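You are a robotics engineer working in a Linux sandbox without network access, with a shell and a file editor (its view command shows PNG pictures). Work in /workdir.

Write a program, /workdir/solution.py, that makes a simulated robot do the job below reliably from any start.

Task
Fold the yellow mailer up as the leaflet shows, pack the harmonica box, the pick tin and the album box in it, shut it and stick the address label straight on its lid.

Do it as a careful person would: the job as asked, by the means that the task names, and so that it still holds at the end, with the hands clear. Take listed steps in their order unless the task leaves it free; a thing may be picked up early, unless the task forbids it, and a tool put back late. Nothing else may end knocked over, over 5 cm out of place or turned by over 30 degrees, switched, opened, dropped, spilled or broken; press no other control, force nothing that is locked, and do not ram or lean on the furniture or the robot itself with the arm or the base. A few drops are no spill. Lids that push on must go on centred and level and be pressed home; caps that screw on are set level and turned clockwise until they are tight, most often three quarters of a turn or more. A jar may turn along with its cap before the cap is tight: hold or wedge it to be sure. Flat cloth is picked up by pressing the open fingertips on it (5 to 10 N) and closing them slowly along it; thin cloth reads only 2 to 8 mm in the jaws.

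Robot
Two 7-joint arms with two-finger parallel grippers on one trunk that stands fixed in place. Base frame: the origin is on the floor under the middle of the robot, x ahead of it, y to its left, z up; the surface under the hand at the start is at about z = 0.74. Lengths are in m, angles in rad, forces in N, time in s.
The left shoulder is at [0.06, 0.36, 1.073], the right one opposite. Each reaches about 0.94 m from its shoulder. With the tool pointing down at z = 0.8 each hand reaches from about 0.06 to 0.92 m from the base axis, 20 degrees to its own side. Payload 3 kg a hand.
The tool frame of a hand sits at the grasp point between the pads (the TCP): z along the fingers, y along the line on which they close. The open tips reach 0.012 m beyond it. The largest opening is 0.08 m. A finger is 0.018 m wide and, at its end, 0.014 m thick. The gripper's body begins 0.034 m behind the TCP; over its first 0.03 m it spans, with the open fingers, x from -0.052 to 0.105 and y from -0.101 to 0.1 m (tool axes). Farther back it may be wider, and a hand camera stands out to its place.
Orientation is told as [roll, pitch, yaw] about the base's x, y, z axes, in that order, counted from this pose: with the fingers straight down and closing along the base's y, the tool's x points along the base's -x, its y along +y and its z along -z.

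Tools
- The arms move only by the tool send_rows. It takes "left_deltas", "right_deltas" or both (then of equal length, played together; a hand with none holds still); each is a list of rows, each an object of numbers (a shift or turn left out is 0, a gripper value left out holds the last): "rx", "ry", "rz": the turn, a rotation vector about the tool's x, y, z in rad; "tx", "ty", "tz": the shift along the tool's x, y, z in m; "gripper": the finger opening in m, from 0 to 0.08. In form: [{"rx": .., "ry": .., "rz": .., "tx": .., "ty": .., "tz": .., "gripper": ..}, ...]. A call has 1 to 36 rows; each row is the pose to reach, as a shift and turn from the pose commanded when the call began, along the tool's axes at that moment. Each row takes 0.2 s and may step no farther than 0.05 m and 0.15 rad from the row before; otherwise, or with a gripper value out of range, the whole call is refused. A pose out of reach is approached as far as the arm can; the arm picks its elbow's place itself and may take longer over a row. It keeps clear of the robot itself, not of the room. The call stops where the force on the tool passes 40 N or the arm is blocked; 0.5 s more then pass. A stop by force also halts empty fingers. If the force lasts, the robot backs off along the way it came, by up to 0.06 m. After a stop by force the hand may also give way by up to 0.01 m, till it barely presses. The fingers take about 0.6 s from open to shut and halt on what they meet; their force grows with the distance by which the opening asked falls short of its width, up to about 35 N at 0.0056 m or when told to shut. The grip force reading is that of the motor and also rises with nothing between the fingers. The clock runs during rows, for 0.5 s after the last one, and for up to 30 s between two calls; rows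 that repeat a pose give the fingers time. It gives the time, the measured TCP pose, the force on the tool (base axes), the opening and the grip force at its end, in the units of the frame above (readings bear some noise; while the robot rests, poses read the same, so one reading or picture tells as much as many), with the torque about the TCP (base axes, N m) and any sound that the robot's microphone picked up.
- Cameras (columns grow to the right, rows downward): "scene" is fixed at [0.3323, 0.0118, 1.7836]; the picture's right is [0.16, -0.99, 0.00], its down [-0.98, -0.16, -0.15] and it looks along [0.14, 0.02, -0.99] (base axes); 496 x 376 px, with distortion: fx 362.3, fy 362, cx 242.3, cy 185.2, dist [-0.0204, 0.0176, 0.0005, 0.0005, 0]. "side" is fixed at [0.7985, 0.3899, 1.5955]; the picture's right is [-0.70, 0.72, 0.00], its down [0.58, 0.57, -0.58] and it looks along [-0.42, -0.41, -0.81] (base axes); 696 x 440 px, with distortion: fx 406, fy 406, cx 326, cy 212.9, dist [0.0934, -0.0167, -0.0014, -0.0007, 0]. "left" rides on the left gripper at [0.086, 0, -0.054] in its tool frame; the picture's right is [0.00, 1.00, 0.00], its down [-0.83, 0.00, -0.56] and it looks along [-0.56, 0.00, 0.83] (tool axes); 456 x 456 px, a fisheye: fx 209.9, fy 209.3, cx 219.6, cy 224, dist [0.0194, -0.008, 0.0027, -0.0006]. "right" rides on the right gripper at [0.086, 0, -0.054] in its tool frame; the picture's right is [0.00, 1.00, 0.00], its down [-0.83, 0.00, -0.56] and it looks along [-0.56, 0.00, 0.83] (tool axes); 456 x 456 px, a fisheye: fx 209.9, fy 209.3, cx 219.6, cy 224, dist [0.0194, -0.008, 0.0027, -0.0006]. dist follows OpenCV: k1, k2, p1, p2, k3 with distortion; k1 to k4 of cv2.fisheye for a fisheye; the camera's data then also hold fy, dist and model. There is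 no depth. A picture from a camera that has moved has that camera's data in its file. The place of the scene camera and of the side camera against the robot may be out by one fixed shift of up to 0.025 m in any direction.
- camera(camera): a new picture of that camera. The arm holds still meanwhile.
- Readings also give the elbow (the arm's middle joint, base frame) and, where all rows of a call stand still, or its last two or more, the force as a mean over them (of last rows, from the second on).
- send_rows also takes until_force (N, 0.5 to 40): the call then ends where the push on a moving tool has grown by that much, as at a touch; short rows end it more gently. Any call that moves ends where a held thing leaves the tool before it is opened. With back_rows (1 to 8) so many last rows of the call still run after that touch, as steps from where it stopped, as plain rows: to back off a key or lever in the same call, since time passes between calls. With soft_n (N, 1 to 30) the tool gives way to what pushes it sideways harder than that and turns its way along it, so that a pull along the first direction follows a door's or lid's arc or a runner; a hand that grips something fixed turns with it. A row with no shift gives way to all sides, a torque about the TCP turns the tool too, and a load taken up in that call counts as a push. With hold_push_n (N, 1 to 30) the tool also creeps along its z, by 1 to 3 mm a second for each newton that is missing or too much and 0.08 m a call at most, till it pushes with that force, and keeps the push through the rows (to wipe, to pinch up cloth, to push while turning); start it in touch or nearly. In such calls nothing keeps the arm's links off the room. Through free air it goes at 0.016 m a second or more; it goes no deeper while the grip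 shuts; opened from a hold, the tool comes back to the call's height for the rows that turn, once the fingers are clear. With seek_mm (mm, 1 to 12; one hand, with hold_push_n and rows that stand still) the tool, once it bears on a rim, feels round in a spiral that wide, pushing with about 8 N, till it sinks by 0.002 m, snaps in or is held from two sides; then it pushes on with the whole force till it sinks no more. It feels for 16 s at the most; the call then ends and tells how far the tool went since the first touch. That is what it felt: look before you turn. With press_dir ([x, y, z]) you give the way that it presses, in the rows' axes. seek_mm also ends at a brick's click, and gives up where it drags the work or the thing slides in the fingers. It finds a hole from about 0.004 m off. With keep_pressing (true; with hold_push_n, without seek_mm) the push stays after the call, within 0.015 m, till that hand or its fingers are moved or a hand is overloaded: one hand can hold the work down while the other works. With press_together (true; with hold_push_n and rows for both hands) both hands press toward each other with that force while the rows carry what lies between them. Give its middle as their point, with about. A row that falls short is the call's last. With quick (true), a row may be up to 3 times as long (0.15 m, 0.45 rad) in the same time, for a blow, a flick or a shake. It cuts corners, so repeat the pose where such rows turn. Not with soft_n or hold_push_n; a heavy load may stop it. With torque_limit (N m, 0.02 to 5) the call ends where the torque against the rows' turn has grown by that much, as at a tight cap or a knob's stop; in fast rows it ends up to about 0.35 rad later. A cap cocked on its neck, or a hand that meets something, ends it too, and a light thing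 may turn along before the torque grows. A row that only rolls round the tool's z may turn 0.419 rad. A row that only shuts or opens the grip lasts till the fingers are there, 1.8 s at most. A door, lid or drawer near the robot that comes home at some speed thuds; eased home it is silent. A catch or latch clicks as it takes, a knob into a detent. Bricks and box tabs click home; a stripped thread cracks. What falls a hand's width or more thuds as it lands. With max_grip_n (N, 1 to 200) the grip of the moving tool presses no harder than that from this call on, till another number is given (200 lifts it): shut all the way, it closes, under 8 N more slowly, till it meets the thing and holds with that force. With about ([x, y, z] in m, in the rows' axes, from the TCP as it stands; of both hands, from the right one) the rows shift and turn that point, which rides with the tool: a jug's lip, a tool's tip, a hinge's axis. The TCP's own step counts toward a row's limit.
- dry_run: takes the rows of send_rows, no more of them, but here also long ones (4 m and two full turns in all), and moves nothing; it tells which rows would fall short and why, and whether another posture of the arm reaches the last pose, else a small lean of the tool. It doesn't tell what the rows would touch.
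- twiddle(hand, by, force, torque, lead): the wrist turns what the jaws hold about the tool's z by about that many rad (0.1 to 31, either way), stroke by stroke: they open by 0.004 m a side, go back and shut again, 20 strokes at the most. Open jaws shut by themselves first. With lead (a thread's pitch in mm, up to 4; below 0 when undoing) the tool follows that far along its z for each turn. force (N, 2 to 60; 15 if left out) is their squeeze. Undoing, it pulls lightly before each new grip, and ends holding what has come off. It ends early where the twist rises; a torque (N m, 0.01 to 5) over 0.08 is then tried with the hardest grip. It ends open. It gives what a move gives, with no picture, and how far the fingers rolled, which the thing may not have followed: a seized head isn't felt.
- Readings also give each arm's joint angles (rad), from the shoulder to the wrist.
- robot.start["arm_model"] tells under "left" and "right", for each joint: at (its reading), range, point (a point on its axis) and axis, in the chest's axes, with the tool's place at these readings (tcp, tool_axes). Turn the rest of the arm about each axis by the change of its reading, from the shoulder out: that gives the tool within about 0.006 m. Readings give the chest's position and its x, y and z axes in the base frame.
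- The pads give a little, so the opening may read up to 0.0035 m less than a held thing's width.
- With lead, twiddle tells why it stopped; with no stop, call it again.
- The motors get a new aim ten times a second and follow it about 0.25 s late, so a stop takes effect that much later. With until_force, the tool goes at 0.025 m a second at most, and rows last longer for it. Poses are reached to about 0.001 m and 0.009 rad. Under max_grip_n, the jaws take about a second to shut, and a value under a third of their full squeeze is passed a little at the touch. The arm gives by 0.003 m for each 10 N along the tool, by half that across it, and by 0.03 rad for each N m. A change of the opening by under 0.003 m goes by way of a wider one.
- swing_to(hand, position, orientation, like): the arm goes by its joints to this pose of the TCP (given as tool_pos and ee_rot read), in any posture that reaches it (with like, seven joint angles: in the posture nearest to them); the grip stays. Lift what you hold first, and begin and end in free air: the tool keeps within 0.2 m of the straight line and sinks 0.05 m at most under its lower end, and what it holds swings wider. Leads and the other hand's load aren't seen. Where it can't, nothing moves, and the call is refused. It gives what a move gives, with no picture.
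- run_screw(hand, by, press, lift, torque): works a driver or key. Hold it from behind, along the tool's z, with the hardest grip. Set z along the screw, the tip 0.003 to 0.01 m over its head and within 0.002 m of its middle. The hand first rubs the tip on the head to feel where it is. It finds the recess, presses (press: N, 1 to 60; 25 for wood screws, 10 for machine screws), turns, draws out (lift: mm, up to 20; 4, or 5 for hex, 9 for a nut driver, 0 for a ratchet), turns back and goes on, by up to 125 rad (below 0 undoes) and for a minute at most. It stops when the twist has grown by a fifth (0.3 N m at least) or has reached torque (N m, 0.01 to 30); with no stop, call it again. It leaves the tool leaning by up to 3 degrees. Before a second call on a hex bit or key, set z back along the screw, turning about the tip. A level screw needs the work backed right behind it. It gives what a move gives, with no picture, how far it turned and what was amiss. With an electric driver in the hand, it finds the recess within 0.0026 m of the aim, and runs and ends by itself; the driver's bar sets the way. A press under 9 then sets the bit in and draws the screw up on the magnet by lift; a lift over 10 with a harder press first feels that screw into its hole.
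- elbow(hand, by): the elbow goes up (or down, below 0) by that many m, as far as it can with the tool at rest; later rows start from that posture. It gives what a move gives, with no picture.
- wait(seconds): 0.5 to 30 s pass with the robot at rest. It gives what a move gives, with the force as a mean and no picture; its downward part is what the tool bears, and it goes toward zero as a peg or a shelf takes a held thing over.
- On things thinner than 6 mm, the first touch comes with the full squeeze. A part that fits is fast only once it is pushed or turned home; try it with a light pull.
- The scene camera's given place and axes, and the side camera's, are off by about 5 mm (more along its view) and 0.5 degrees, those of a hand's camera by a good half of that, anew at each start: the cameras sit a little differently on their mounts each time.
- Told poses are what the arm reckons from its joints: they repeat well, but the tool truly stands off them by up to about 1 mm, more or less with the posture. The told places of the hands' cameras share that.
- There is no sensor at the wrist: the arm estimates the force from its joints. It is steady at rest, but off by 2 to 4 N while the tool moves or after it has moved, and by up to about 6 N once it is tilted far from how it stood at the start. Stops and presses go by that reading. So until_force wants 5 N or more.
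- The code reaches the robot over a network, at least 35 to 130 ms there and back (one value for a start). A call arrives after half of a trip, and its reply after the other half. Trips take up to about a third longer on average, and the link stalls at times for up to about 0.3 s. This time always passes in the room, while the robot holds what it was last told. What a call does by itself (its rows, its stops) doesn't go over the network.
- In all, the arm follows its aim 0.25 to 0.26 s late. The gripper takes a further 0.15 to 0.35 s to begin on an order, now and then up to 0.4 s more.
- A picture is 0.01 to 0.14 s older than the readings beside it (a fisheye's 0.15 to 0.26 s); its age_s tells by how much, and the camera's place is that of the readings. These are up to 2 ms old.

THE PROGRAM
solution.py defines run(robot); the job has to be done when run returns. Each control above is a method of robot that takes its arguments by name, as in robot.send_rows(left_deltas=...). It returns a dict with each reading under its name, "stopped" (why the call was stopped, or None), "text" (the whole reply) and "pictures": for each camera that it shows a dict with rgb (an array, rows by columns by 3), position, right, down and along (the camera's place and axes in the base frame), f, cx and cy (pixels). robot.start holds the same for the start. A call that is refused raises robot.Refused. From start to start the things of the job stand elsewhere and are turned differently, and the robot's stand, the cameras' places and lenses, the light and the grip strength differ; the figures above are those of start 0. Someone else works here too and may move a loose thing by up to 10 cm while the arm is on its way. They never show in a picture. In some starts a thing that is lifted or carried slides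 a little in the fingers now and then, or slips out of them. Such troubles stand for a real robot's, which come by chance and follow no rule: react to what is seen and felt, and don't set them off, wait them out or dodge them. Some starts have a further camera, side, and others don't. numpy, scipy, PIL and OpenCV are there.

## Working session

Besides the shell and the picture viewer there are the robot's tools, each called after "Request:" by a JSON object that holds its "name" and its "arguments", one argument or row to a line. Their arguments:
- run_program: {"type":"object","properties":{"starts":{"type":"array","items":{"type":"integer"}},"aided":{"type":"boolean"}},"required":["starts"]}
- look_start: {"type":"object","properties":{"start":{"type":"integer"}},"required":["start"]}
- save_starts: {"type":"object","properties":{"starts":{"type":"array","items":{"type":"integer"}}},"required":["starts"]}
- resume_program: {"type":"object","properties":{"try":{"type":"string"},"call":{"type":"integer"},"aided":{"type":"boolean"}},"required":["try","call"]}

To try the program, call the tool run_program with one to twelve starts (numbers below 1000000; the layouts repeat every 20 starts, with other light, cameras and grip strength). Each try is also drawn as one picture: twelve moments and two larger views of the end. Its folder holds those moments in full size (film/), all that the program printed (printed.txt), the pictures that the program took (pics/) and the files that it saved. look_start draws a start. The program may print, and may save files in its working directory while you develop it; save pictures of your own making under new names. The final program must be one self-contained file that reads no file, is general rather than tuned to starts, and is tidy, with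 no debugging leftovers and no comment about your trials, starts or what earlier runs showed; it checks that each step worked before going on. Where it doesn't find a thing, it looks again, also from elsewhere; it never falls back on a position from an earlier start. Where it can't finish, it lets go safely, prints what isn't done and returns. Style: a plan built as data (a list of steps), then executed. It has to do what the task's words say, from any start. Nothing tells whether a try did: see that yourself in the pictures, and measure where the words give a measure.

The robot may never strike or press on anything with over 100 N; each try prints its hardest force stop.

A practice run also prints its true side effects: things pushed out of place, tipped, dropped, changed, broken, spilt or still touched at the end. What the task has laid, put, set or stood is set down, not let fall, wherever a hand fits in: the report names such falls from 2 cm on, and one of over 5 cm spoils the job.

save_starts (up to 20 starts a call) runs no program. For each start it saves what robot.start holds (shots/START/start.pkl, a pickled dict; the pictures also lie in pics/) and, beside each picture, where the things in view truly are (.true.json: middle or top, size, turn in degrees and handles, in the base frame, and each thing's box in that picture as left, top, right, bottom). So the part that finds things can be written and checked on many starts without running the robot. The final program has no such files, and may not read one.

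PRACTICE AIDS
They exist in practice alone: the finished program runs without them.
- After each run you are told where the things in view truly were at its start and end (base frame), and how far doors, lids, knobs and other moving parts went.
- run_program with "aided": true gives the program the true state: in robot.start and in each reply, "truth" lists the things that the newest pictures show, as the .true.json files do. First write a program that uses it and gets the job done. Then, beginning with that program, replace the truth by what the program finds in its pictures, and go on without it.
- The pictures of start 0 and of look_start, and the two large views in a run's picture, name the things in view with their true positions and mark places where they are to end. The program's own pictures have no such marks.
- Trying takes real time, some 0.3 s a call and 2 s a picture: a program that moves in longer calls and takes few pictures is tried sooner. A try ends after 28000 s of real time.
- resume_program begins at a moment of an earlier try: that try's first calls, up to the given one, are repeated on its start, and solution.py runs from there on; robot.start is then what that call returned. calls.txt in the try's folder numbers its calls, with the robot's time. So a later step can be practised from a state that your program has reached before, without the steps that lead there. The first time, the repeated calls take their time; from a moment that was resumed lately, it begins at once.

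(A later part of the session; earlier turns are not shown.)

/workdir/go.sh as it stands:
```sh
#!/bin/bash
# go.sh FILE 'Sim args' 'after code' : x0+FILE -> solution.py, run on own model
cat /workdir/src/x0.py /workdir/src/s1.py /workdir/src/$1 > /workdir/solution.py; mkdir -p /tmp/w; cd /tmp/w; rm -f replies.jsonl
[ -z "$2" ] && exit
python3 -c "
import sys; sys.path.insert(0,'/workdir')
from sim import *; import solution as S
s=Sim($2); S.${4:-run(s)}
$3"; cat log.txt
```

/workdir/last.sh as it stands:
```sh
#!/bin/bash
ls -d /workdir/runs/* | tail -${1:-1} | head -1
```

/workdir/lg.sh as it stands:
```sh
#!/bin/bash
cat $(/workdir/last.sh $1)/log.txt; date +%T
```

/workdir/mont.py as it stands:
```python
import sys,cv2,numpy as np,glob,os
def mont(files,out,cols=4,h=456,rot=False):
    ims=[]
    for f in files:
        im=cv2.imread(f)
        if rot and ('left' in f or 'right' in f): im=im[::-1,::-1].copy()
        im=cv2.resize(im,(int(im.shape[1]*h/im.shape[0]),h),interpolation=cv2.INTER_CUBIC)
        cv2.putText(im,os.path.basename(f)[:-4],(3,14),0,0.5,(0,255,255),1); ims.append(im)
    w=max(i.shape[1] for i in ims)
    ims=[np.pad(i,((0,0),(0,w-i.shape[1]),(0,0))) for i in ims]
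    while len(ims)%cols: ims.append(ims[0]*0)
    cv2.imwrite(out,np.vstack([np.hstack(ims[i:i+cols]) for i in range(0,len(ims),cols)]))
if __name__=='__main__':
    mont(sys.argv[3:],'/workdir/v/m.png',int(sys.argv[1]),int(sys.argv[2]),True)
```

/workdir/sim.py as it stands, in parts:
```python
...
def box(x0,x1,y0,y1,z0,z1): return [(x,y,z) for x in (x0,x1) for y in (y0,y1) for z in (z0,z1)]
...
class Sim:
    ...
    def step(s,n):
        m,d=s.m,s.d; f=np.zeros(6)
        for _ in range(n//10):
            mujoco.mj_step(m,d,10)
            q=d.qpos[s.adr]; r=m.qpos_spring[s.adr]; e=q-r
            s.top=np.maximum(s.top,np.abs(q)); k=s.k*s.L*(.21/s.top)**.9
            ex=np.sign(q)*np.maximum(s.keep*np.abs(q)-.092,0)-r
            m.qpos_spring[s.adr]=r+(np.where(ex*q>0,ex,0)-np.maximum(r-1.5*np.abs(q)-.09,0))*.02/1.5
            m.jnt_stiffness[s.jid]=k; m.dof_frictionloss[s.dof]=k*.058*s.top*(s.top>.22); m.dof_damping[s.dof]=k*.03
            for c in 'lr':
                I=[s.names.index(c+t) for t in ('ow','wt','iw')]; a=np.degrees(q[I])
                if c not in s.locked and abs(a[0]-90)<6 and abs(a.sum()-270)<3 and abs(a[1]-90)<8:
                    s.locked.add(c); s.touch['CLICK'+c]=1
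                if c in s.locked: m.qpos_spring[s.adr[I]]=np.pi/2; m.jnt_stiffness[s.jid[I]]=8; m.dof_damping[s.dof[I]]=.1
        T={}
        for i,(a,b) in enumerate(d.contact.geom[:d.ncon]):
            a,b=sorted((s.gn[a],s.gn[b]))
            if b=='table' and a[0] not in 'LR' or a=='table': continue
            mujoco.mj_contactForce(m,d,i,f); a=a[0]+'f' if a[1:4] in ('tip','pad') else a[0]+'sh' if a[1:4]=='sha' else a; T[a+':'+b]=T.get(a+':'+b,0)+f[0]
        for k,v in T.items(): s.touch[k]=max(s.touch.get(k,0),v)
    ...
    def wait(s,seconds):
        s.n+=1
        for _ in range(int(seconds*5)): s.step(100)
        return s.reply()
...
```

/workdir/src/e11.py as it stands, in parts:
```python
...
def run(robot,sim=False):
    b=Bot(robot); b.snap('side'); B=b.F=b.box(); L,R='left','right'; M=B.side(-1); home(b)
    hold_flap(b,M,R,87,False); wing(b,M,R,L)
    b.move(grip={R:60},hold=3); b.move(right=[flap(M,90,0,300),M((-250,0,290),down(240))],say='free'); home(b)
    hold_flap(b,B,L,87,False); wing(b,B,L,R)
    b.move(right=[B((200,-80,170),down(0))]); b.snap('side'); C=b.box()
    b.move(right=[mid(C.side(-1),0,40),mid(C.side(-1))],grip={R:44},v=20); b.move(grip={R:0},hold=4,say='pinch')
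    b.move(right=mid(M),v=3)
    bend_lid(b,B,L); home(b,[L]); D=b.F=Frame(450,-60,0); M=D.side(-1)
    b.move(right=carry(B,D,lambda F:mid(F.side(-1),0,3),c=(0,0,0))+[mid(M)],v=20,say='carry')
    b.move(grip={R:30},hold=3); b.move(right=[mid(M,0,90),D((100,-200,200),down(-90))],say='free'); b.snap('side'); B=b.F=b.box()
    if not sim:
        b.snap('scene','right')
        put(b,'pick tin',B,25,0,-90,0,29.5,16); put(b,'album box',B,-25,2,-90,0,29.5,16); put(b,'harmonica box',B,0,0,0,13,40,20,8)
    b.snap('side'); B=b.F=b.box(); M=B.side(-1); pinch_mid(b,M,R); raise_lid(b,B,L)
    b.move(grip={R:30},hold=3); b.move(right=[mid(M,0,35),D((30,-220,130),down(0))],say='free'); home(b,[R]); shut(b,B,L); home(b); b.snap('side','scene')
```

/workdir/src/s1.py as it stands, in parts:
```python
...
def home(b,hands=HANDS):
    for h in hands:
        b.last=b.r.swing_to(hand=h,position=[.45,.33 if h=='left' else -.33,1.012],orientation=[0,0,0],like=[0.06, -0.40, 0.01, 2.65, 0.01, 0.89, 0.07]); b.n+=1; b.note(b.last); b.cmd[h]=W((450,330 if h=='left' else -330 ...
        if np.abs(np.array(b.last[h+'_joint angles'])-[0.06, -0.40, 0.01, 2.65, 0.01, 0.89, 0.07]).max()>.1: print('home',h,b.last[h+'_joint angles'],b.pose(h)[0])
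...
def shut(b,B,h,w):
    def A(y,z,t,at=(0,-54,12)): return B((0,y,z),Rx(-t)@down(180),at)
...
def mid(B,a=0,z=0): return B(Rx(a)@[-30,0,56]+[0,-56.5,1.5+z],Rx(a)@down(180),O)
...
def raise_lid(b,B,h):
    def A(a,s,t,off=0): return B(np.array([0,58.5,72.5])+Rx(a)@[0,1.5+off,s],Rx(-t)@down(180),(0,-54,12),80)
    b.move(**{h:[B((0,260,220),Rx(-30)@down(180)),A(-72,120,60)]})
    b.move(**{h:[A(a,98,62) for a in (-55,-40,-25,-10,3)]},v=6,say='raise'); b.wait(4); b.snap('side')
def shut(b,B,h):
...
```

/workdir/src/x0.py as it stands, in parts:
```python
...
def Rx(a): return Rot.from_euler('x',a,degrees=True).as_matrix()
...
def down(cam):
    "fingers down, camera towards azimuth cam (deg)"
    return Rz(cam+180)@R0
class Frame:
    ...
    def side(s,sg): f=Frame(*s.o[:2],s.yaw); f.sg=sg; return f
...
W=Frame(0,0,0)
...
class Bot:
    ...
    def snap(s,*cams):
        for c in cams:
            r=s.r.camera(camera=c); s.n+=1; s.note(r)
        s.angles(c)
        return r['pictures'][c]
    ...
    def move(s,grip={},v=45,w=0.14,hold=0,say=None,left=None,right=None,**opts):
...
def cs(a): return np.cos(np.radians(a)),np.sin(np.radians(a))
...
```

View /workdir/v/m.png

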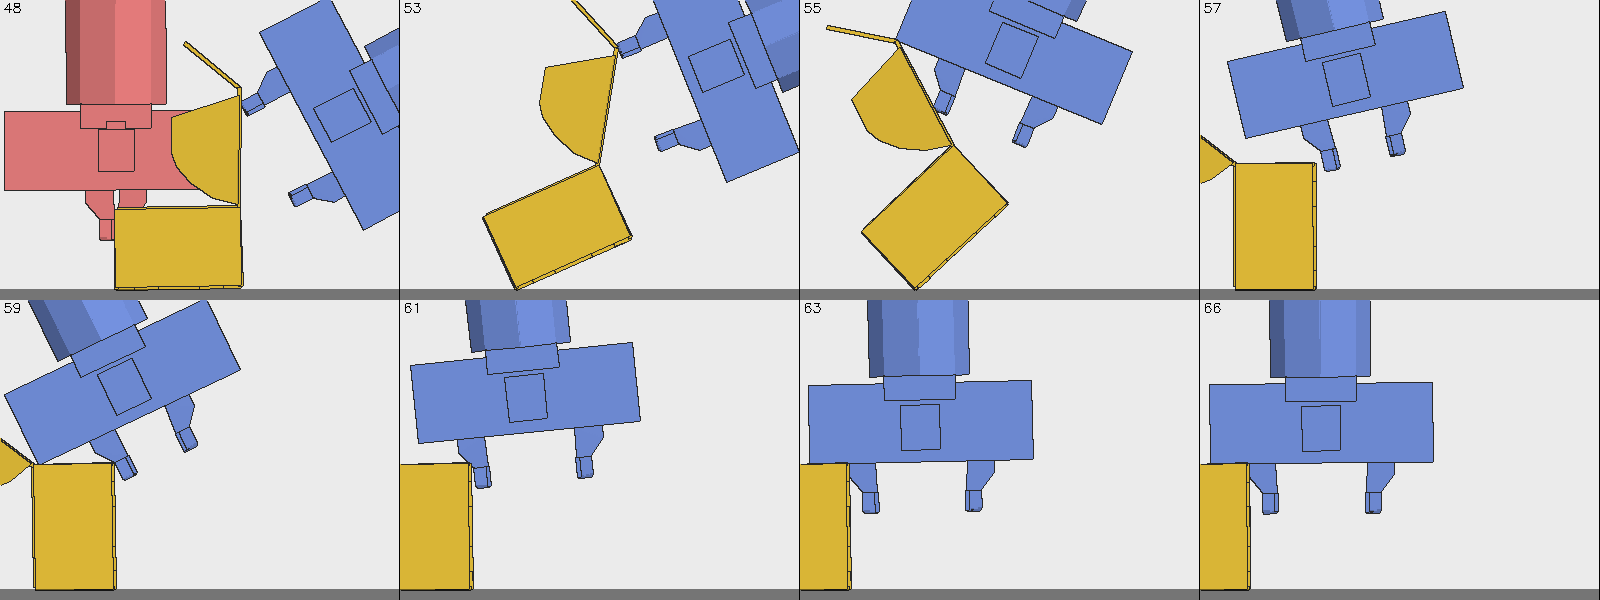

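```bash
cd /workdir && python3 - <<'E'
s=open('/workdir/src/e11.py').read()
s=s.replace("b.move(right=[B((200,-80,170),down(0))])","b.move(right=[B((190,-125,170),down(-45)),B((40,-125,130),down(0))])")
s=s.replace("""    b.move(grip={R:30},hold=3); b.move(right=[mid(M,0,35)""","""    b.move(left=B((0,190,140),Rx(-50)@down(180)),v=8,say='backoff'); b.snap('side'); b.wait(10); b.snap('side','scene','right'); return
    b.move(grip={R:30},hold=3); b.move(right=[mid(M,0,35)""")
open('/workdir/src/e11.py','w').write(s)
s=open('/workdir/src/s1.py').read()
s=s.replace("A(-72,120,60)","A(-68,122,52)")
open('/workdir/src/s1.py','w').write(s)
s=open('/workdir/sim.py').read()
s=s.replace("-np.maximum(r-1.5*np.abs(q)-.09,0)","-np.sign(r)*np.maximum(np.abs(r)-1.5*np.maximum(q*np.sign(r),0)-.09,0)")
open('/workdir/sim.py','w').write(s)
E
./go.sh e11.py "$(cat /tmp/w/formed.txt)" "" "run(s,1)" | cut -c1-200 | tail -n +9 | head -50
```

```text
  # 24 tf=2 box=(486,-129,0)/-90/0
25 off rlw=96 box=(487,-129,0)/-90/0
29 pinch rg2 fw=90
31 bend bw=87 l=-91 tf=94 box=(492,-129,0)/-90/0
34 back l=-49 tf=51 box=(493,-129,0)/-90/0
38 carry bw=84 box=(450,-60,0)/-0/0
44 pinch rg2
46 raise bw=91 l=-2 box=(450,-60,1)/-0/1
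49 backoff l=-3 box=(450,-60,0)/-0/0
```

Request:
{"name": "resume_program", "arguments": {
  "try": "024_start0",
  "call": 240,
  "aided": true
}}

```text
start 0: the program ran to its end; ended at 792 s after 80 calls; force stops 0; side effects: order box front is still touched; picture: runs/025_start0/film.png
truly, at the start (base frame, m): yellow mailer middle [0.486, 0.079, 0.742], turned 138.0 degrees; harmonica box middle [0.305, -0.247, 0.75], turned 3.0 degrees; yellow mailer inside top [0.483, 0.076, 0.743], turned 138.0 degrees; pick tin middle [0.629, -0.18, 0.748], turned 91.0 degrees; album box middle [0.439, -0.325, 0.748], turned 93.0 degrees; address label middle [0.527, 0.345, 0.815], turned -90.0 degrees; yellow mailer right front ear middle [0.465, 0.22, 0.742], turned to -0.0 degrees (shut 90.0, open 0.0); yellow mailer front wall middle [0.548, 0.147, 0.742], turned to -0.0 degrees (shut 90.0, open 0.0); yellow mailer right outer wall middle [0.394, 0.162, 0.742], turned to 0.0 degrees (shut 90.0, open 0.0); label feeder middle [0.566, 0.345, 0.777], turned -90.0 degrees; yellow mailer right wall top middle [0.365, 0.188, 0.742], turned to -0.0 degrees (shut 90.0, open 0.0); yellow mailer right inner wall middle [0.337, 0.214, 0.742], turned to -0.0 degrees (shut 90.0, open 0.0); yellow mailer right back ear middle [0.344, 0.086, 0.742], turned to -0.0 degrees (shut 90.0, open 0.0); yellow mailer left front ear middle [0.628, 0.072, 0.742], turned to -0.0 degrees (shut 90.0, open 0.0); yellow mailer back wall middle [0.424, 0.011, 0.742], turned to -0.0 degrees (shut 90.0, open 0.0); yellow mailer left outer wall middle [0.578, -0.004, 0.742], turned to 0.0 degrees (shut 90.0, open 0.0)
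truly, at the end (base frame, m): yellow mailer middle [0.451, -0.062, 0.742], turned 0.0 degrees; harmonica box middle [0.452, -0.06, 0.769], turned 179.0 degrees; yellow mailer inside top [0.451, -0.058, 0.743], turned 0.0 degrees; pick tin middle [0.476, -0.063, 0.751], turned 89.0 degrees; album box middle [0.426, -0.061, 0.751], turned 90.0 degrees; address label middle [0.491, 0.325, 0.781], turned -89.0 degrees; yellow mailer front wall middle [0.45, -0.118, 0.777], turned to 90.3 degrees (shut 90.0, open 0.0); yellow mailer right inner wall middle [0.532, -0.062, 0.778], turned to 92.6 degrees (shut 90.0, open 0.0); yellow mailer right wall top middle [0.536, -0.062, 0.813], turned to 86.8 degrees (shut 90.0, open 0.0); yellow mailer right outer wall middle [0.539, -0.062, 0.777], turned to 89.6 degrees (shut 90.0, open 0.0); yellow mailer right back ear middle [0.536, -0.029, 0.777], turned to 89.5 degrees (shut 90.0, open 0.0); yellow mailer left front ear middle [0.365, -0.093, 0.776], turned to 89.5 degrees (shut 90.0, open 0.0); yellow mailer back wall middle [0.451, -0.003, 0.777], turned to 86.1 degrees (shut 90.0, open 0.0); yellow mailer left inner wall middle [0.369, -0.062, 0.778], turned to 91.8 degrees (shut 90.0, open 0.0); yellow mailer left wall top middle [0.365, -0.062, 0.813], turned to 87.7 degrees (shut 90.0, open 0.0); yellow mailer lid middle [0.451, 0.009, 0.866], turned to -6.4 degrees (shut 90.0, open 0.0)
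truly, parts that move: yellow mailer right front ear turns from 90 (shut) to 0 (open) degrees: -0 at the start, -0 to 90 on the way, 89.5 at the end; yellow mailer front wall turns from 90 (shut) to 0 (open) degrees: -0 at the start, -0 to 90.6 on the way, 90.3 at the end; yellow mailer right outer wall turns from 90 (shut) to 0 (open) degrees: 0 at the start, 0 to 90.3 on the way, 89.6 at the end; yellow mailer right wall top turns from 90 (shut) to 0 (open) degrees: -0 at the start, -0 to 88.5 on the way, 86.8 at the end; yellow mailer right inner wall turns from 90 (shut) to 0 (open) degrees: -0 at the start, -0 to 107 on the way, 92.6 at the end; yellow mailer right back ear turns from 90 (shut) to 0 (open) degrees: -0 at the start, -0 to 90 on the way, 89.5 at the end; yellow mailer left front ear turns from 90 (shut) to 0 (open) degrees: -0 at the start, -0 to 91 on the way, 89.5 at the end; yellow mailer back wall turns from 90 (shut) to 0 (open) degrees: -0 at the start, -0 to 89 on the way, 86.1 at the end
```

```bash
cd /workdir && ./lg.sh | cut -c1-220; ls $(./last.sh)/pics/*.png | xargs -n1 basename | tr '\n' ' '
```

```text
  # 1 rbe=90 rfe=90 riw=92 row=90 rwt=87 box=(493,-129,0)/-90/0
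7 pinch rg3 bw=87 lwt=88
9 wing lbe=90 lfe=90 liw=92 llw=166 low=90 tf=1 box=(491,-130,0)/-90/0
  # 11 box=(491,-129,0)/-90/0
12 off llw=97
14 free fw=90
20 pinch lg3 box=(492,-129,0)/-90/1
22 wing rlw=166 box=(491,-128,0)/-90/0
  # 24 box=(491,-129,0)/-90/0
25 off rlw=97 box=(492,-129,0)/-90/0
29 pinch rg3
31 bend l e(-1,3,2) F(-2,4,2) l=-87 tf=94 box=(491,-129,0)/-90/0
34 back l=-48 tf=52 box=(492,-129,0)/-90/0
36 off bw=86 box=(493,-129,0)/-90/0
38 carry box=(451,-60,0)/0/0
40 free box=(451,-61,0)/0/0
45 grip rg43
load [ 0.7  1.3 -0.9]
pick tin [0.476, -0.062, 0.751] 90.0
53 grip rg38
load [-0.1  1.9 -0.5]
album box [0.426, -0.059, 0.751] 90.0
61 grip rg31
load [ 0.2 -0.9  0.6]
65 drop box=(451,-62,0)/0/0
harmonica box [0.451, -0.059, 0.769] 179.0
70 pinch rg3
72 raise l=8
75 backoff l=-6
17:46:09
294_scene.png 295_side.png 305_side.png 319_side.png 323_side.png 329_side.png 338_side.png 339_scene.png 340_right.png 348_right.png 356_right.png 365_right.png 366_side.png 372_side.png 374_side.png 377_side.png 378_scene.png 379_right.png 
```

```bash
cd /workdir && P=runs/025_start0/pics; python3 mont.py 3 400 $P/329_side.png $P/339_scene.png $P/356_right.png $P/365_right.png $P/374_side.png $P/378_scene.png
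```

```text
(no output)
```

View /workdir/v/m.png

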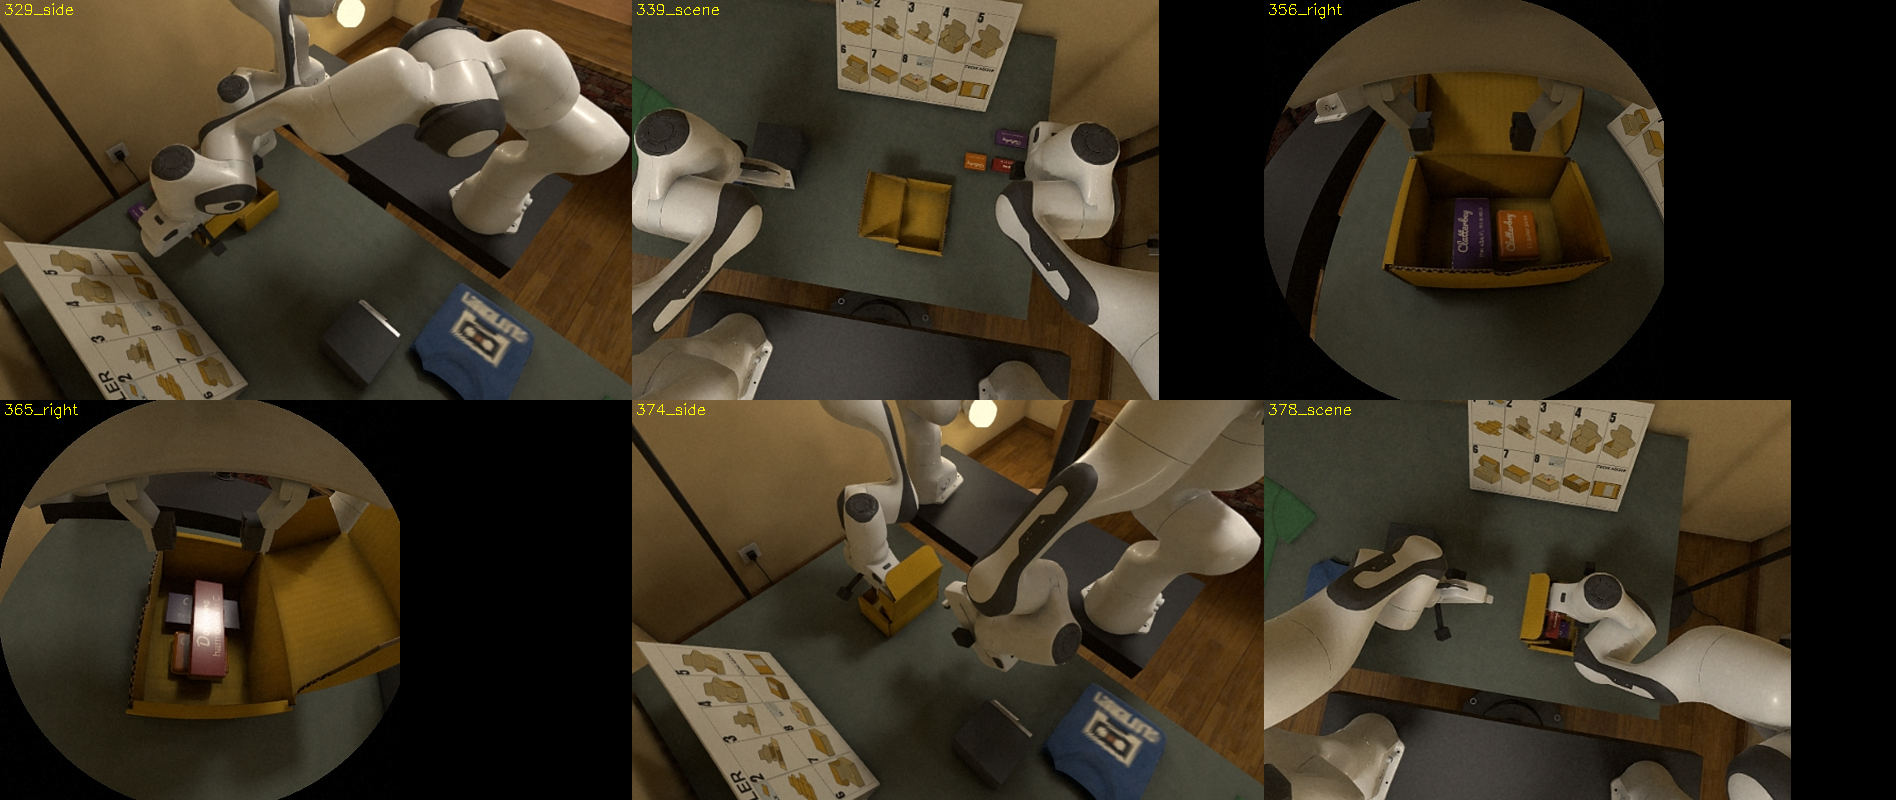

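```bash
cd /workdir
cat > src/e12.py <<'E'
def run(robot,sim=False):
    b=Bot(robot); b.snap('side'); B=b.F=b.box(); L,R='left','right'; M=B.side(-1)
    if sim: home(b); b.move(left=B((0,190,140),Rx(-50)@down(180)))
    else: b.move(grip={R:30},hold=3); b.move(right=[mid(M,0,35),B((30,-220,130),down(0))],say='free')
    b.move(right=W((450,-400,260),down(-90)))
    shut(b,B,L); home(b); b.snap('side','scene')
E
cat > /tmp/w/packed.txt <<'E'
451,-62,0,ang=dict(fw=90,bw=89,lfe=90,rfe=90,lbe=90,rbe=90,low=90,row=90,lwt=90,rwt=90,liw=90,riw=90,llw=97,rlw=97,l=-6,tf=52),lock='lr',load=70
E
./go.sh e12.py "$(cat /tmp/w/packed.txt)); s.top[s.names.index('l')]=(1.55" "s.sheet([(0,0)],4,sel=range(1,9),sc=1.2,W=400,Hh=300,c=(0,10,115))" "run(s,1)" | cut -c1-200 | head -50
```

```text
  # 1 bw=87 fw=88 lbe=90 lfe=90 liw=90 llw=92 low=90 lwt=90 l=-5 rbe=90 rfe=90 riw=90 rlw=92 row=90 rwt=90 tf=49 box=(451,-62,0)/-0/0
6 straddle l=-1
8 fold bw=90 l=29 tf=79 box=(451,-62,0)/0/0
10 fold bw=91 l=57 tf=69 box=(451,-32,0)/0/0
12 tuck l=71 tf=67
14 open tf=51 box=(451,-35,0)/0/0
16 down l e(0,1,4) F(0,2,11) l=86 tf=30 box=(451,-37,0)/0/0 {Lf:l 10.8, fw:tf 7.0}
18 press l e(0,0,5) F(0,1,15) l=88 tf=14 {fw:tf 11.0, Lf:l 15.8}
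  # 20 fw=87 l=89 tf=-5
21 off l=53 tf=-1 {fw:tf 5.2, Lf:l 7.7}
  # 28 l=50 tf=-4 box=(454,-34,0)/2/0
```

View /workdir/v/m.png

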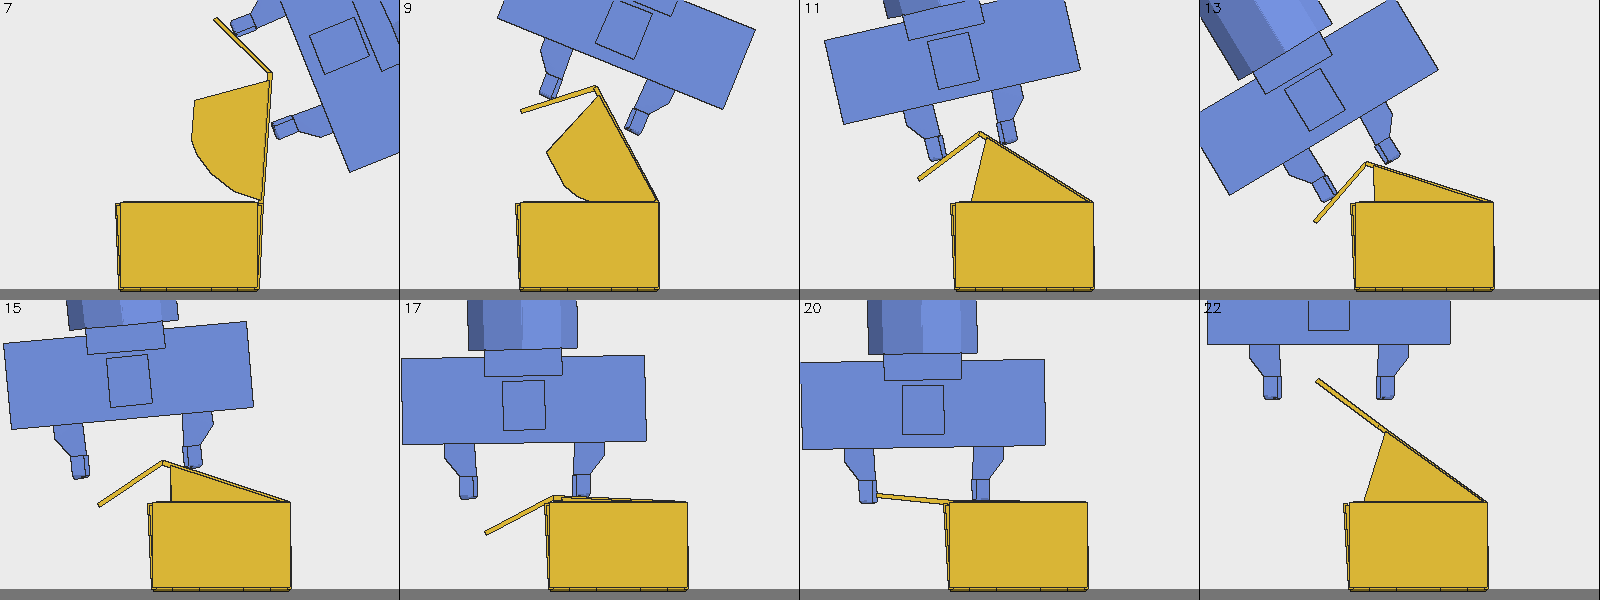

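```bash
cd /workdir && cat >> src/s1.py <<'E'
def shut(b,B,h,w):
    H=np.array([0,56.5,72.5])
    def lid(a,d=17):
        c,n=cs(a); s=np.sqrt(80**2-(d*n)**2)-d*c; t=np.degrees(np.arctan2(s*c+d,s*n))
        return B(H+[0,2,1-d],Rx(-t)@down(180),(0,40,12),80)
    def top(a,s,t): return B(H+Rx(a)@[0,1.5,s],Rx(-t)@down(180),(0,-47,12),80)
    def G(p,D,t=10): return B(H+Rx(p)@[0,0,D],Rx(t)@down(-90),(-8.5,0,12),50)
    b.move(**{h:[top(-15,75,60),top(10,68,65),lid(33)],w:[G(50,260,0),G(50,190)]},v=6,say='lid'); b.snap('side')
    b.move(**{w:[G(48,140),G(54,120),G(59,101)]},v=4,say='flap'); b.snap('side')
    b.move(**{w:G(72,101),h:lid(50)},v=3,say='tip'); b.snap('side')
    b.move(**{w:G(83,102),h:lid(65)},v=3,say='in'); b.snap('side')
    b.move(**{w:[G(82,125),G(65,230,0)]},v=10,say='away'); b.snap('side')
    b.move(**{h:[lid(78,14),top(90,86,2)]},v=2,say='down'); b.snap('side')
    b.move(**{h:top(93,86,2)},v=1,say='press'); b.wait(6); b.snap('side')
    b.move(**{h:B((0,15,160),down(180))},v=5,say='off'); b.snap('side'); b.wait(20); b.snap('side')
E
sed -i 's/shut(b,B,L)/shut(b,B,L,R)/' src/e12.py
./go.sh e12.py "$(cat /tmp/w/packed.txt)); s.top[s.names.index('l')]=(1.55" "s.sheet([(0,0)],4,sel=range(1,9),sc=1.2,W=400,Hh=300,c=(0,10,115))" "run(s,1)" | cut -c1-200 | head -50
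```

```text
  # 1 bw=87 fw=88 lbe=90 lfe=90 liw=90 llw=92 low=90 lwt=90 l=-5 rbe=90 rfe=90 riw=90 rlw=92 row=90 rwt=90 tf=49 box=(451,-62,0)/-0/0
6 lid l=0 box=(451,-62,0)/0/0
7 lid bw=91 l=23 box=(451,-71,0)/0/0
9 flap r e(0,-3,-1) F(0,-8,-3) l=5 tf=120 box=(451,-90,0)/-0/0 {Lf:l 20.1, Rsh:tf 14.7}
11 tip l e(0,5,4) F(0,14,11) r e(0,-4,4) F(0,-12,11) l=10 tf=140 box=(451,-104,0)/-0/0 {Lf:l 15.5, Rsh:tf 8.7, Rblock:tf 16.7, KIN ((13, 8, 8, 7), 0.0)}
13 in l e(0,13,13) F(0,7,9) r e(0,-12,5) F(0,-7,2) bw=86 l=29 tf=165 {Lf:l 41.2, Rblock:tf 16.2, Rbody:rlw 3.5, Rbody:llw 3.5, Rblock:l 12.5, KIN ((-11, 8, 8, 6), 0.0)}
   >> ['FORCE STOP left row 6']
15 away r e(0,4,1) F(0,0,0) bw=91 l=22 tf=93 {Lf:l 9.4, Rblock:tf 6.1, Rsh:tf 0.5, KIN ((3, 8, 8, 0), 0.0)}
17 down l e(0,0,2) F(0,6,17) fw=91 l=85 tf=62 box=(451,-106,0)/0/0 {Lf:l 17.4, fw:tf 6.5}
19 press l e(0,0,5) F(0,5,27) tf=54 {fw:tf 10.0, Lf:l 28.2}
  # 21 l=86 tf=51 box=(451,-107,0)/0/0
22 off l e(0,-4,-3) F(0,0,0) l=52 tf=73 box=(451,-110,0)/0/0 {fw:tf 11.1, Lf:l 25.9, KIN ((5, 8, 8, 18), 0.0)}
```

View /workdir/v/m.png

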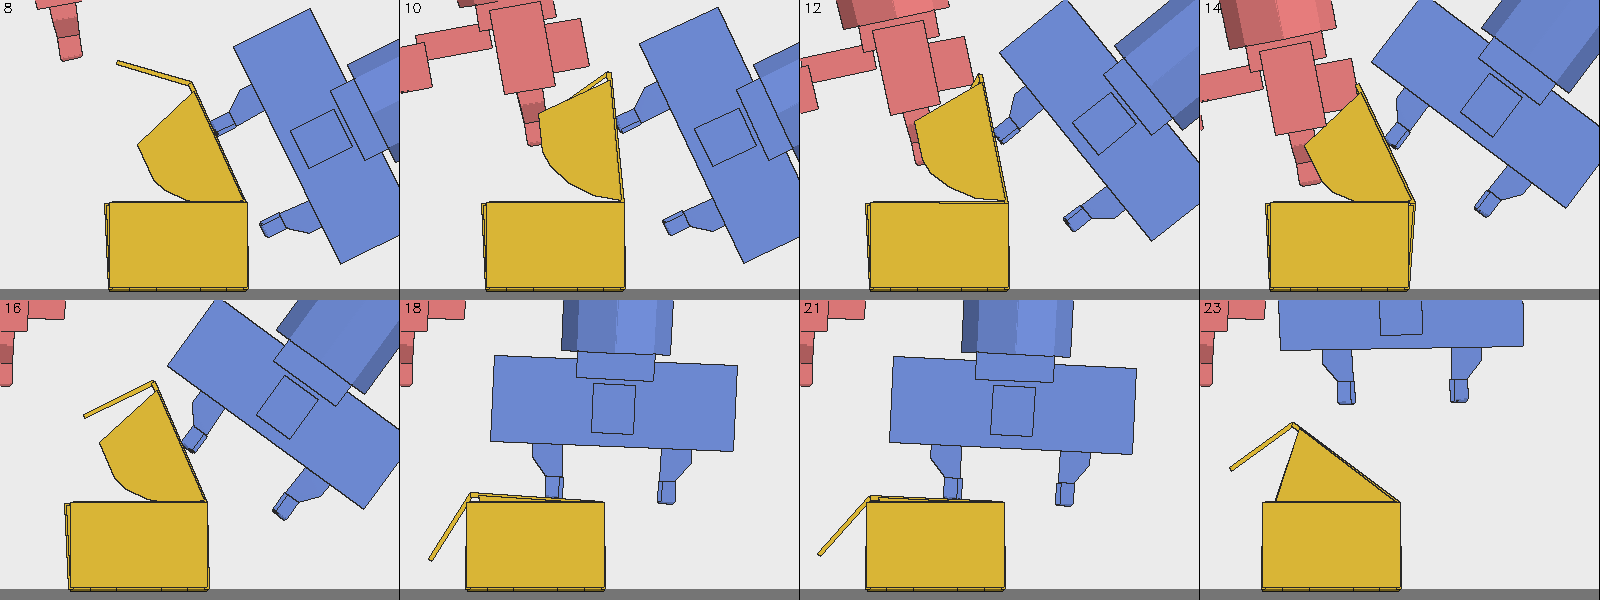

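```bash
cd /workdir && python3 - <<'E'
s=open('src/s1.py').read()
i=s.rindex("    def G(p,D,t=10)"); j=s.rindex("    b.move(**{h:[lid(78,14)")
s=s[:i]+'''    def G(a,f,t,r=45,off=0): return B(H+Rx(a)@[0,0,109.5]+Rx(a+f)@[0,1.5+off,r],Rx(t)@down(-90),(8.5*np.clip((90+t-a-f)/10,-1,1),0,12),50)
    b.move(**{h:B((0,110,70),Rx(-58)@down(180),(0,40,12),80),w:[B((0,-120,280),down(-90)),G(-8,35,0,60,15)]})
    b.move(**{w:[G(-8,52,0),G(8,62,0),G(22,74,5),G(34,86,15)]},v=6,say='flap'); b.snap('side')
    b.move(**{h:lid(34)},v=6,say='stop'); b.snap('side')
    b.move(**{w:[G(40,102,25),G(46,115,32)],h:[lid(40),lid(46)]},v=3,say='tip'); b.snap('side')
    b.move(**{w:[G(55,115,35),G(63,114,35)],h:[lid(55),lid(65)]},v=3,say='in'); b.snap('side')
    b.move(**{w:[G(63,114,35,42,25),B((0,-200,170),down(-90))]},v=10,say='away'); b.snap('side')
'''+s[j:]
open('src/s1.py','w').write(s)
E
./go.sh e12.py "$(cat /tmp/w/packed.txt)); s.top[s.names.index('l')]=(1.55" "s.sheet([(0,0)],4,sel=range(1,9),sc=1.2,W=400,Hh=300,c=(0,10,115))" "run(s,1)" | cut -c1-200 | head -50
```

```text
  # 1 bw=87 fw=88 lbe=90 lfe=90 liw=90 llw=92 low=90 lwt=90 l=-5 rbe=90 rfe=90 riw=90 rlw=92 row=90 rwt=90 tf=49 box=(451,-62,0)/-0/0
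7 flap bw=91 l=45 tf=64 box=(451,-62,0)/0/0
11 tip l e(0,2,0) F(0,5,0) r e(0,-2,1) F(0,-5,3) bw=89 l=60 tf=106 box=(451,-60,0)/-0/0 {Rf:tf 6.1, Lf:bw 5.0}
13 in r e(0,-2,4) F(0,-5,12) l=74 {Lf:bw 5.1, Rf:tf 6.0, Rf:fw 10.7}
15 away fw=84 tf=98 box=(451,-62,0)/0/0 {Rf:fw 9.1}
17 down bw=91 l=89 tf=90 box=(451,-65,0)/-0/0
19 press l=92 tf=87
  # 29 l=91
```

```bash
cd /workdir && ls runs | tail -2 && tail -16 src/s1.py | cut -c1-180
```

```text
024_start0
025_start0
def shut(b,B,h,w):
    H=np.array([0,56.5,72.5])
    def lid(a,d=17):
        c,n=cs(a); s=np.sqrt(80**2-(d*n)**2)-d*c; t=np.degrees(np.arctan2(s*c+d,s*n))
        return B(H+[0,2,1-d],Rx(-t)@down(180),(0,40,12),80)
    def top(a,s,t): return B(H+Rx(a)@[0,1.5,s],Rx(-t)@down(180),(0,-47,12),80)
    def G(a,f,t,r=45,off=0): return B(H+Rx(a)@[0,0,109.5]+Rx(a+f)@[0,1.5+off,r],Rx(t)@down(-90),(8.5*np.clip((90+t-a-f)/10,-1,1),0,12),50)
    b.move(**{h:B((0,110,70),Rx(-58)@down(180),(0,40,12),80),w:[B((0,-120,280),down(-90)),G(-8,35,0,60,15)]})
    b.move(**{w:[G(-8,52,0),G(8,62,0),G(22,74,5),G(34,86,15)]},v=6,say='flap'); b.snap('side')
    b.move(**{h:lid(34)},v=6,say='stop'); b.snap('side')
    b.move(**{w:[G(40,102,25),G(46,115,32)],h:[lid(40),lid(46)]},v=3,say='tip'); b.snap('side')
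    b.move(**{w:[G(55,115,35),G(63,114,35)],h:[lid(55),lid(65)]},v=3,say='in'); b.snap('side')
    b.move(**{w:[G(63,114,35,42,25),B((0,-200,170),down(-90))]},v=10,say='away'); b.snap('side')
    b.move(**{h:[lid(78,14),top(90,86,2)]},v=2,say='down'); b.snap('side')
    b.move(**{h:top(93,86,2)},v=1,say='press'); b.wait(6); b.snap('side')
    b.move(**{h:B((0,15,160),down(180))},v=5,say='off'); b.snap('side'); b.wait(20); b.snap('side')
```

View /workdir/v/m.png

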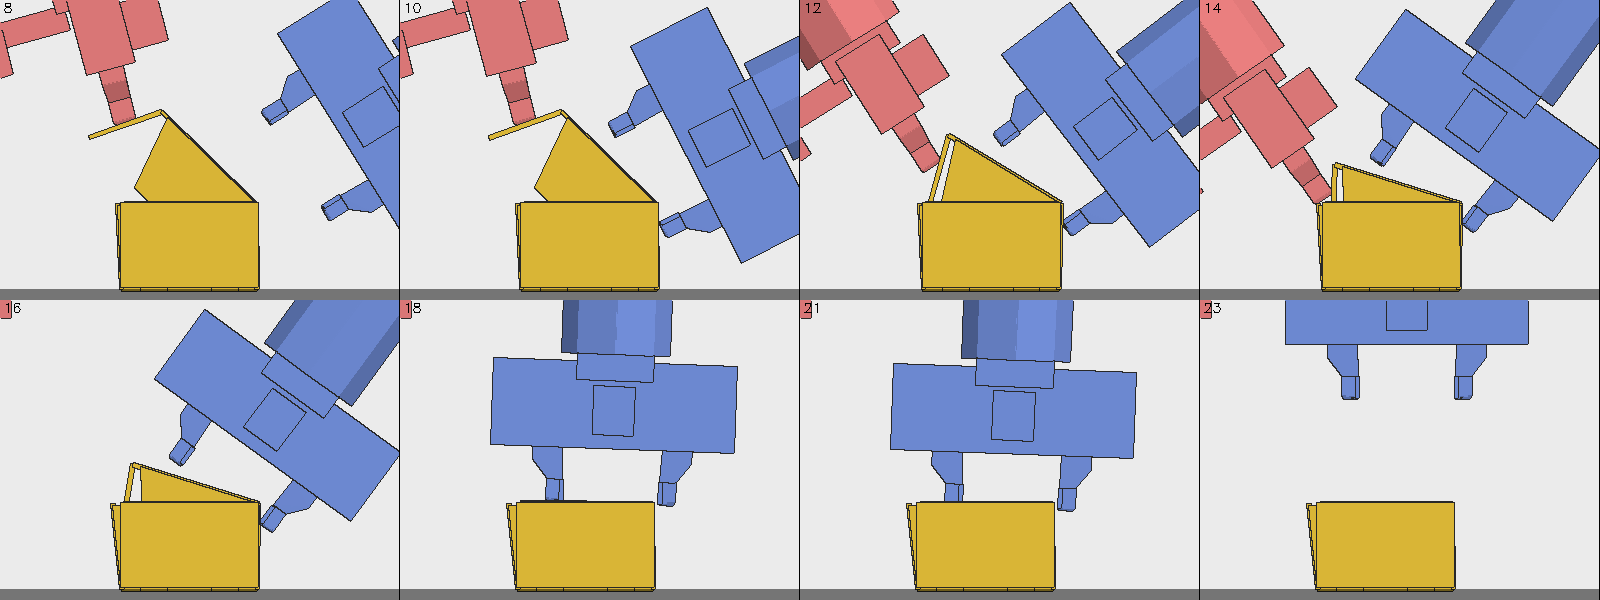

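```bash
cd /workdir && python3 - <<'E'
s=open('src/s1.py').read()
i=s.rindex("    def G(a,f,t,r=45"); j=s.rindex("    b.move(**{h:[lid(78,14)")
s=s[:i]+'''    def G(a,f,t,r=38,off=0): k=8.5*np.clip((90+t-a-f)/10,-1,1); return B(H+Rx(a)@[0,0,109.5]+Rx(a+f)@[0,1.5+off,r+8.5+k],Rx(t)@down(-90),(k,0,12),50)
    b.move(**{h:B((0,110,70),Rx(-58)@down(180),(0,40,12),80),w:[B((0,-120,280),down(-90)),G(-7,50,0,53,18)]})
    b.move(**{w:[G(-7,50,0),G(10,60,0),G(24,72,5),G(34,86,15)]},v=6,say='flap'); b.snap('side')
    b.move(**{h:lid(34)},v=6,say='stop')
    b.move(**{w:[G(40,102,25),G(46,116,32)],h:[lid(40),lid(46)]},v=3,say='tip'); b.snap('side')
    b.move(**{w:[G(54,116,35),G(60,116,35),G(60,114,35,38,3)],h:[lid(54),lid(61),lid(70)]},v=3,say='in'); b.snap('side')
    b.move(**{w:[G(60,114,35,36,28),B((0,-200,170),down(-90))]},v=10,say='away'); b.snap('side')
'''+s[j:]
open('src/s1.py','w').write(s)
E
./go.sh e12.py "$(cat /tmp/w/packed.txt)); s.top[s.names.index('l')]=(1.55" "" "run(s,1)" | cut -c1-200 | head -50
```

```text
  # 1 bw=87 fw=88 lbe=90 lfe=90 liw=90 llw=92 low=90 lwt=90 l=-5 rbe=90 rfe=90 riw=90 rlw=92 row=90 rwt=90 tf=49 box=(451,-62,0)/-0/0
7 flap bw=89 l=40 tf=74 box=(451,-59,0)/0/0
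9 stop bw=91 l=37 tf=76
10 tip l=48 tf=110
12 in l e(0,2,2) F(0,6,5) l=67 tf=104 box=(451,-60,0)/0/0 {Rf:tf 5.1, Lf:l 9.2, KIN ((12, 8, 8, 10), 0.0)}
14 away fw=84 l=68 tf=100 box=(451,-61,0)/0/0 {Lf:l 5.9}
16 down l=89 tf=90 box=(451,-67,0)/0/0
18 press l=92 tf=87
  # 24 l=91 tf=88
```

Request:
{"name": "resume_program", "arguments": {
  "try": "025_start0",
  "call": 320,
  "aided": true
}}

```text
start 0: the program ran to its end; ended at 863 s after 27 calls; force stops 0; side effects: none; picture: runs/026_start0/film.png
truly, at the start (base frame, m): yellow mailer middle [0.486, 0.079, 0.742], turned 138.0 degrees; harmonica box middle [0.305, -0.247, 0.75], turned 3.0 degrees; yellow mailer inside top [0.483, 0.076, 0.743], turned 138.0 degrees; pick tin middle [0.629, -0.18, 0.748], turned 91.0 degrees; album box middle [0.439, -0.325, 0.748], turned 93.0 degrees; address label middle [0.527, 0.345, 0.815], turned -90.0 degrees; yellow mailer right front ear middle [0.465, 0.22, 0.742], turned to -0.0 degrees (shut 90.0, open 0.0); yellow mailer front wall middle [0.548, 0.147, 0.742], turned to -0.0 degrees (shut 90.0, open 0.0); yellow mailer right outer wall middle [0.394, 0.162, 0.742], turned to 0.0 degrees (shut 90.0, open 0.0); label feeder middle [0.566, 0.345, 0.777], turned -90.0 degrees; yellow mailer right wall top middle [0.365, 0.188, 0.742], turned to -0.0 degrees (shut 90.0, open 0.0); yellow mailer right inner wall middle [0.337, 0.214, 0.742], turned to -0.0 degrees (shut 90.0, open 0.0); yellow mailer right back ear middle [0.344, 0.086, 0.742], turned to -0.0 degrees (shut 90.0, open 0.0); yellow mailer left front ear middle [0.628, 0.072, 0.742], turned to -0.0 degrees (shut 90.0, open 0.0); yellow mailer back wall middle [0.424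, 0.011, 0.742], turned to -0.0 degrees (shut 90.0, open 0.0); yellow mailer left outer wall middle [0.578, -0.004, 0.742], turned to 0.0 degrees (shut 90.0, open 0.0)
truly, at the end (base frame, m): yellow mailer middle [0.451, -0.066, 0.741], turned 0.0 degrees; yellow mailer inside top [0.451, -0.062, 0.743], turned 0.0 degrees; album box middle [0.426, -0.065, 0.751], turned 90.0 degrees; address label middle [0.491, 0.325, 0.781], turned -89.0 degrees; label feeder middle [0.566, 0.345, 0.777], turned -90.0 degrees; folded blue t-shirt middle [0.4, 0.51, 0.771], turned -89.0 degrees; yellow mailer front wall middle [0.451, -0.123, 0.777], turned to 90.2 degrees (shut 90.0, open 0.0); yellow mailer tuck flap middle [0.451, -0.119, 0.776], turned to 86.4 degrees (shut 90.0, open 0.0); folded blue t-shirt middle [0.41, 0.514, 0.75], turned -91.0 degrees; yellow mailer lid middle [0.451, -0.064, 0.81], turned to 93.1 degrees (shut 90.0, open 0.0); yellow mailer left wall top middle [0.366, -0.067, 0.813], turned to 87.6 degrees (shut 90.0, open 0.0); yellow mailer right wall top middle [0.536, -0.066, 0.813], turned to 86.8 degrees (shut 90.0, open 0.0); yellow mailer left front ear middle [0.366, -0.098, 0.776], turned to 89.5 degrees (shut 90.0, open 0.0); yellow mailer left lid wing middle [0.377, -0.063, 0.784], turned to 96.8 degrees (shut 90.0, open 0.0); yellow mailer right lid wing middle [0.525, -0.062, 0.784], turned to 96.4 degrees (shut 90.0, open 0.0); yellow mailer left inner wall middle [0.369, -0.067, 0.778], turned to 91.8 degrees (shut 90.0, open 0.0)
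truly, parts that move: yellow mailer right front ear turns from 90 (shut) to 0 (open) degrees: -0 at the start, -0 to -0 on the way, -0 at the end; yellow mailer front wall turns from 90 (shut) to 0 (open) degrees: -0 at the start, -0 to 90.5 on the way, 90.2 at the end; yellow mailer right outer wall turns from 90 (shut) to 0 (open) degrees: 0 at the start, 0 to 89.6 on the way, 89.6 at the end; yellow mailer right wall top turns from 90 (shut) to 0 (open) degrees: -0 at the start, -0 to 87.2 on the way, 86.8 at the end; yellow mailer right inner wall turns from 90 (shut) to 0 (open) degrees: -0 at the start, -0 to 92.6 on the way, 92.6 at the end; yellow mailer right back ear turns from 90 (shut) to 0 (open) degrees: -0 at the start, -0 to 89.5 on the way, 89.5 at the end; yellow mailer left front ear turns from 90 (shut) to 0 (open) degrees: -0 at the start, -0 to 89.5 on the way, 89.5 at the end; yellow mailer back wall turns from 90 (shut) to 0 (open) degrees: -0 at the start, -0 to 89.3 on the way, 89.3 at the end
```

```bash
cd /workdir && ./lg.sh | cut -c1-220; ls $(./last.sh)/pics/*.png | xargs -n1 basename | tr '\n' ' '
```

```text
  # 1 bw=86 fw=90 lfe=90 liw=92 lwt=88 l=-6 rbe=90 riw=93 row=90 rwt=87 box=(451,-62,0)/0/0
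3 free lbe=90 llw=97 rlw=96 tf=52
6 flap l=40 tf=80
8 stop bw=87 l=38 tf=83 box=(451,-63,0)/1/0
9 tip l=49 tf=115 box=(451,-64,0)/0/0
11 in l e(1,0,2) F(0,5,3) bw=89 l=69 tf=112 box=(451,-63,0)/0/0
13 away l=70 tf=103 box=(451,-64,0)/0/0
15 down l=91 tf=89 box=(451,-66,0)/0/0
17 press l=93 tf=86
18:00:48
381_right.png 382_side.png 388_side.png 391_side.png 393_side.png 395_side.png 397_side.png 400_side.png 403_side.png 405_side.png 408_side.png 409_scene.png 
```

```bash
cd /workdir && P=runs/026_start0/pics; python3 mont.py 2 380 $P/395_side.png $P/408_side.png; ls runs/002_start7/pics/*.png | xargs -n1 basename | tr '\n' ' '; ls v
```

```text
000_left.png 000_right.png 000_scene.png 000_side.png 002_scene.png 003_side.png 005_left.png 007_left.png 010_left.png 012_left.png 014_left.png 016_left.png 019_left.png 021_left.png 023_left.png 026_left.png 028_left.png 031_left.png m.png
m2.png
scenes0.png
scenes1.png
```

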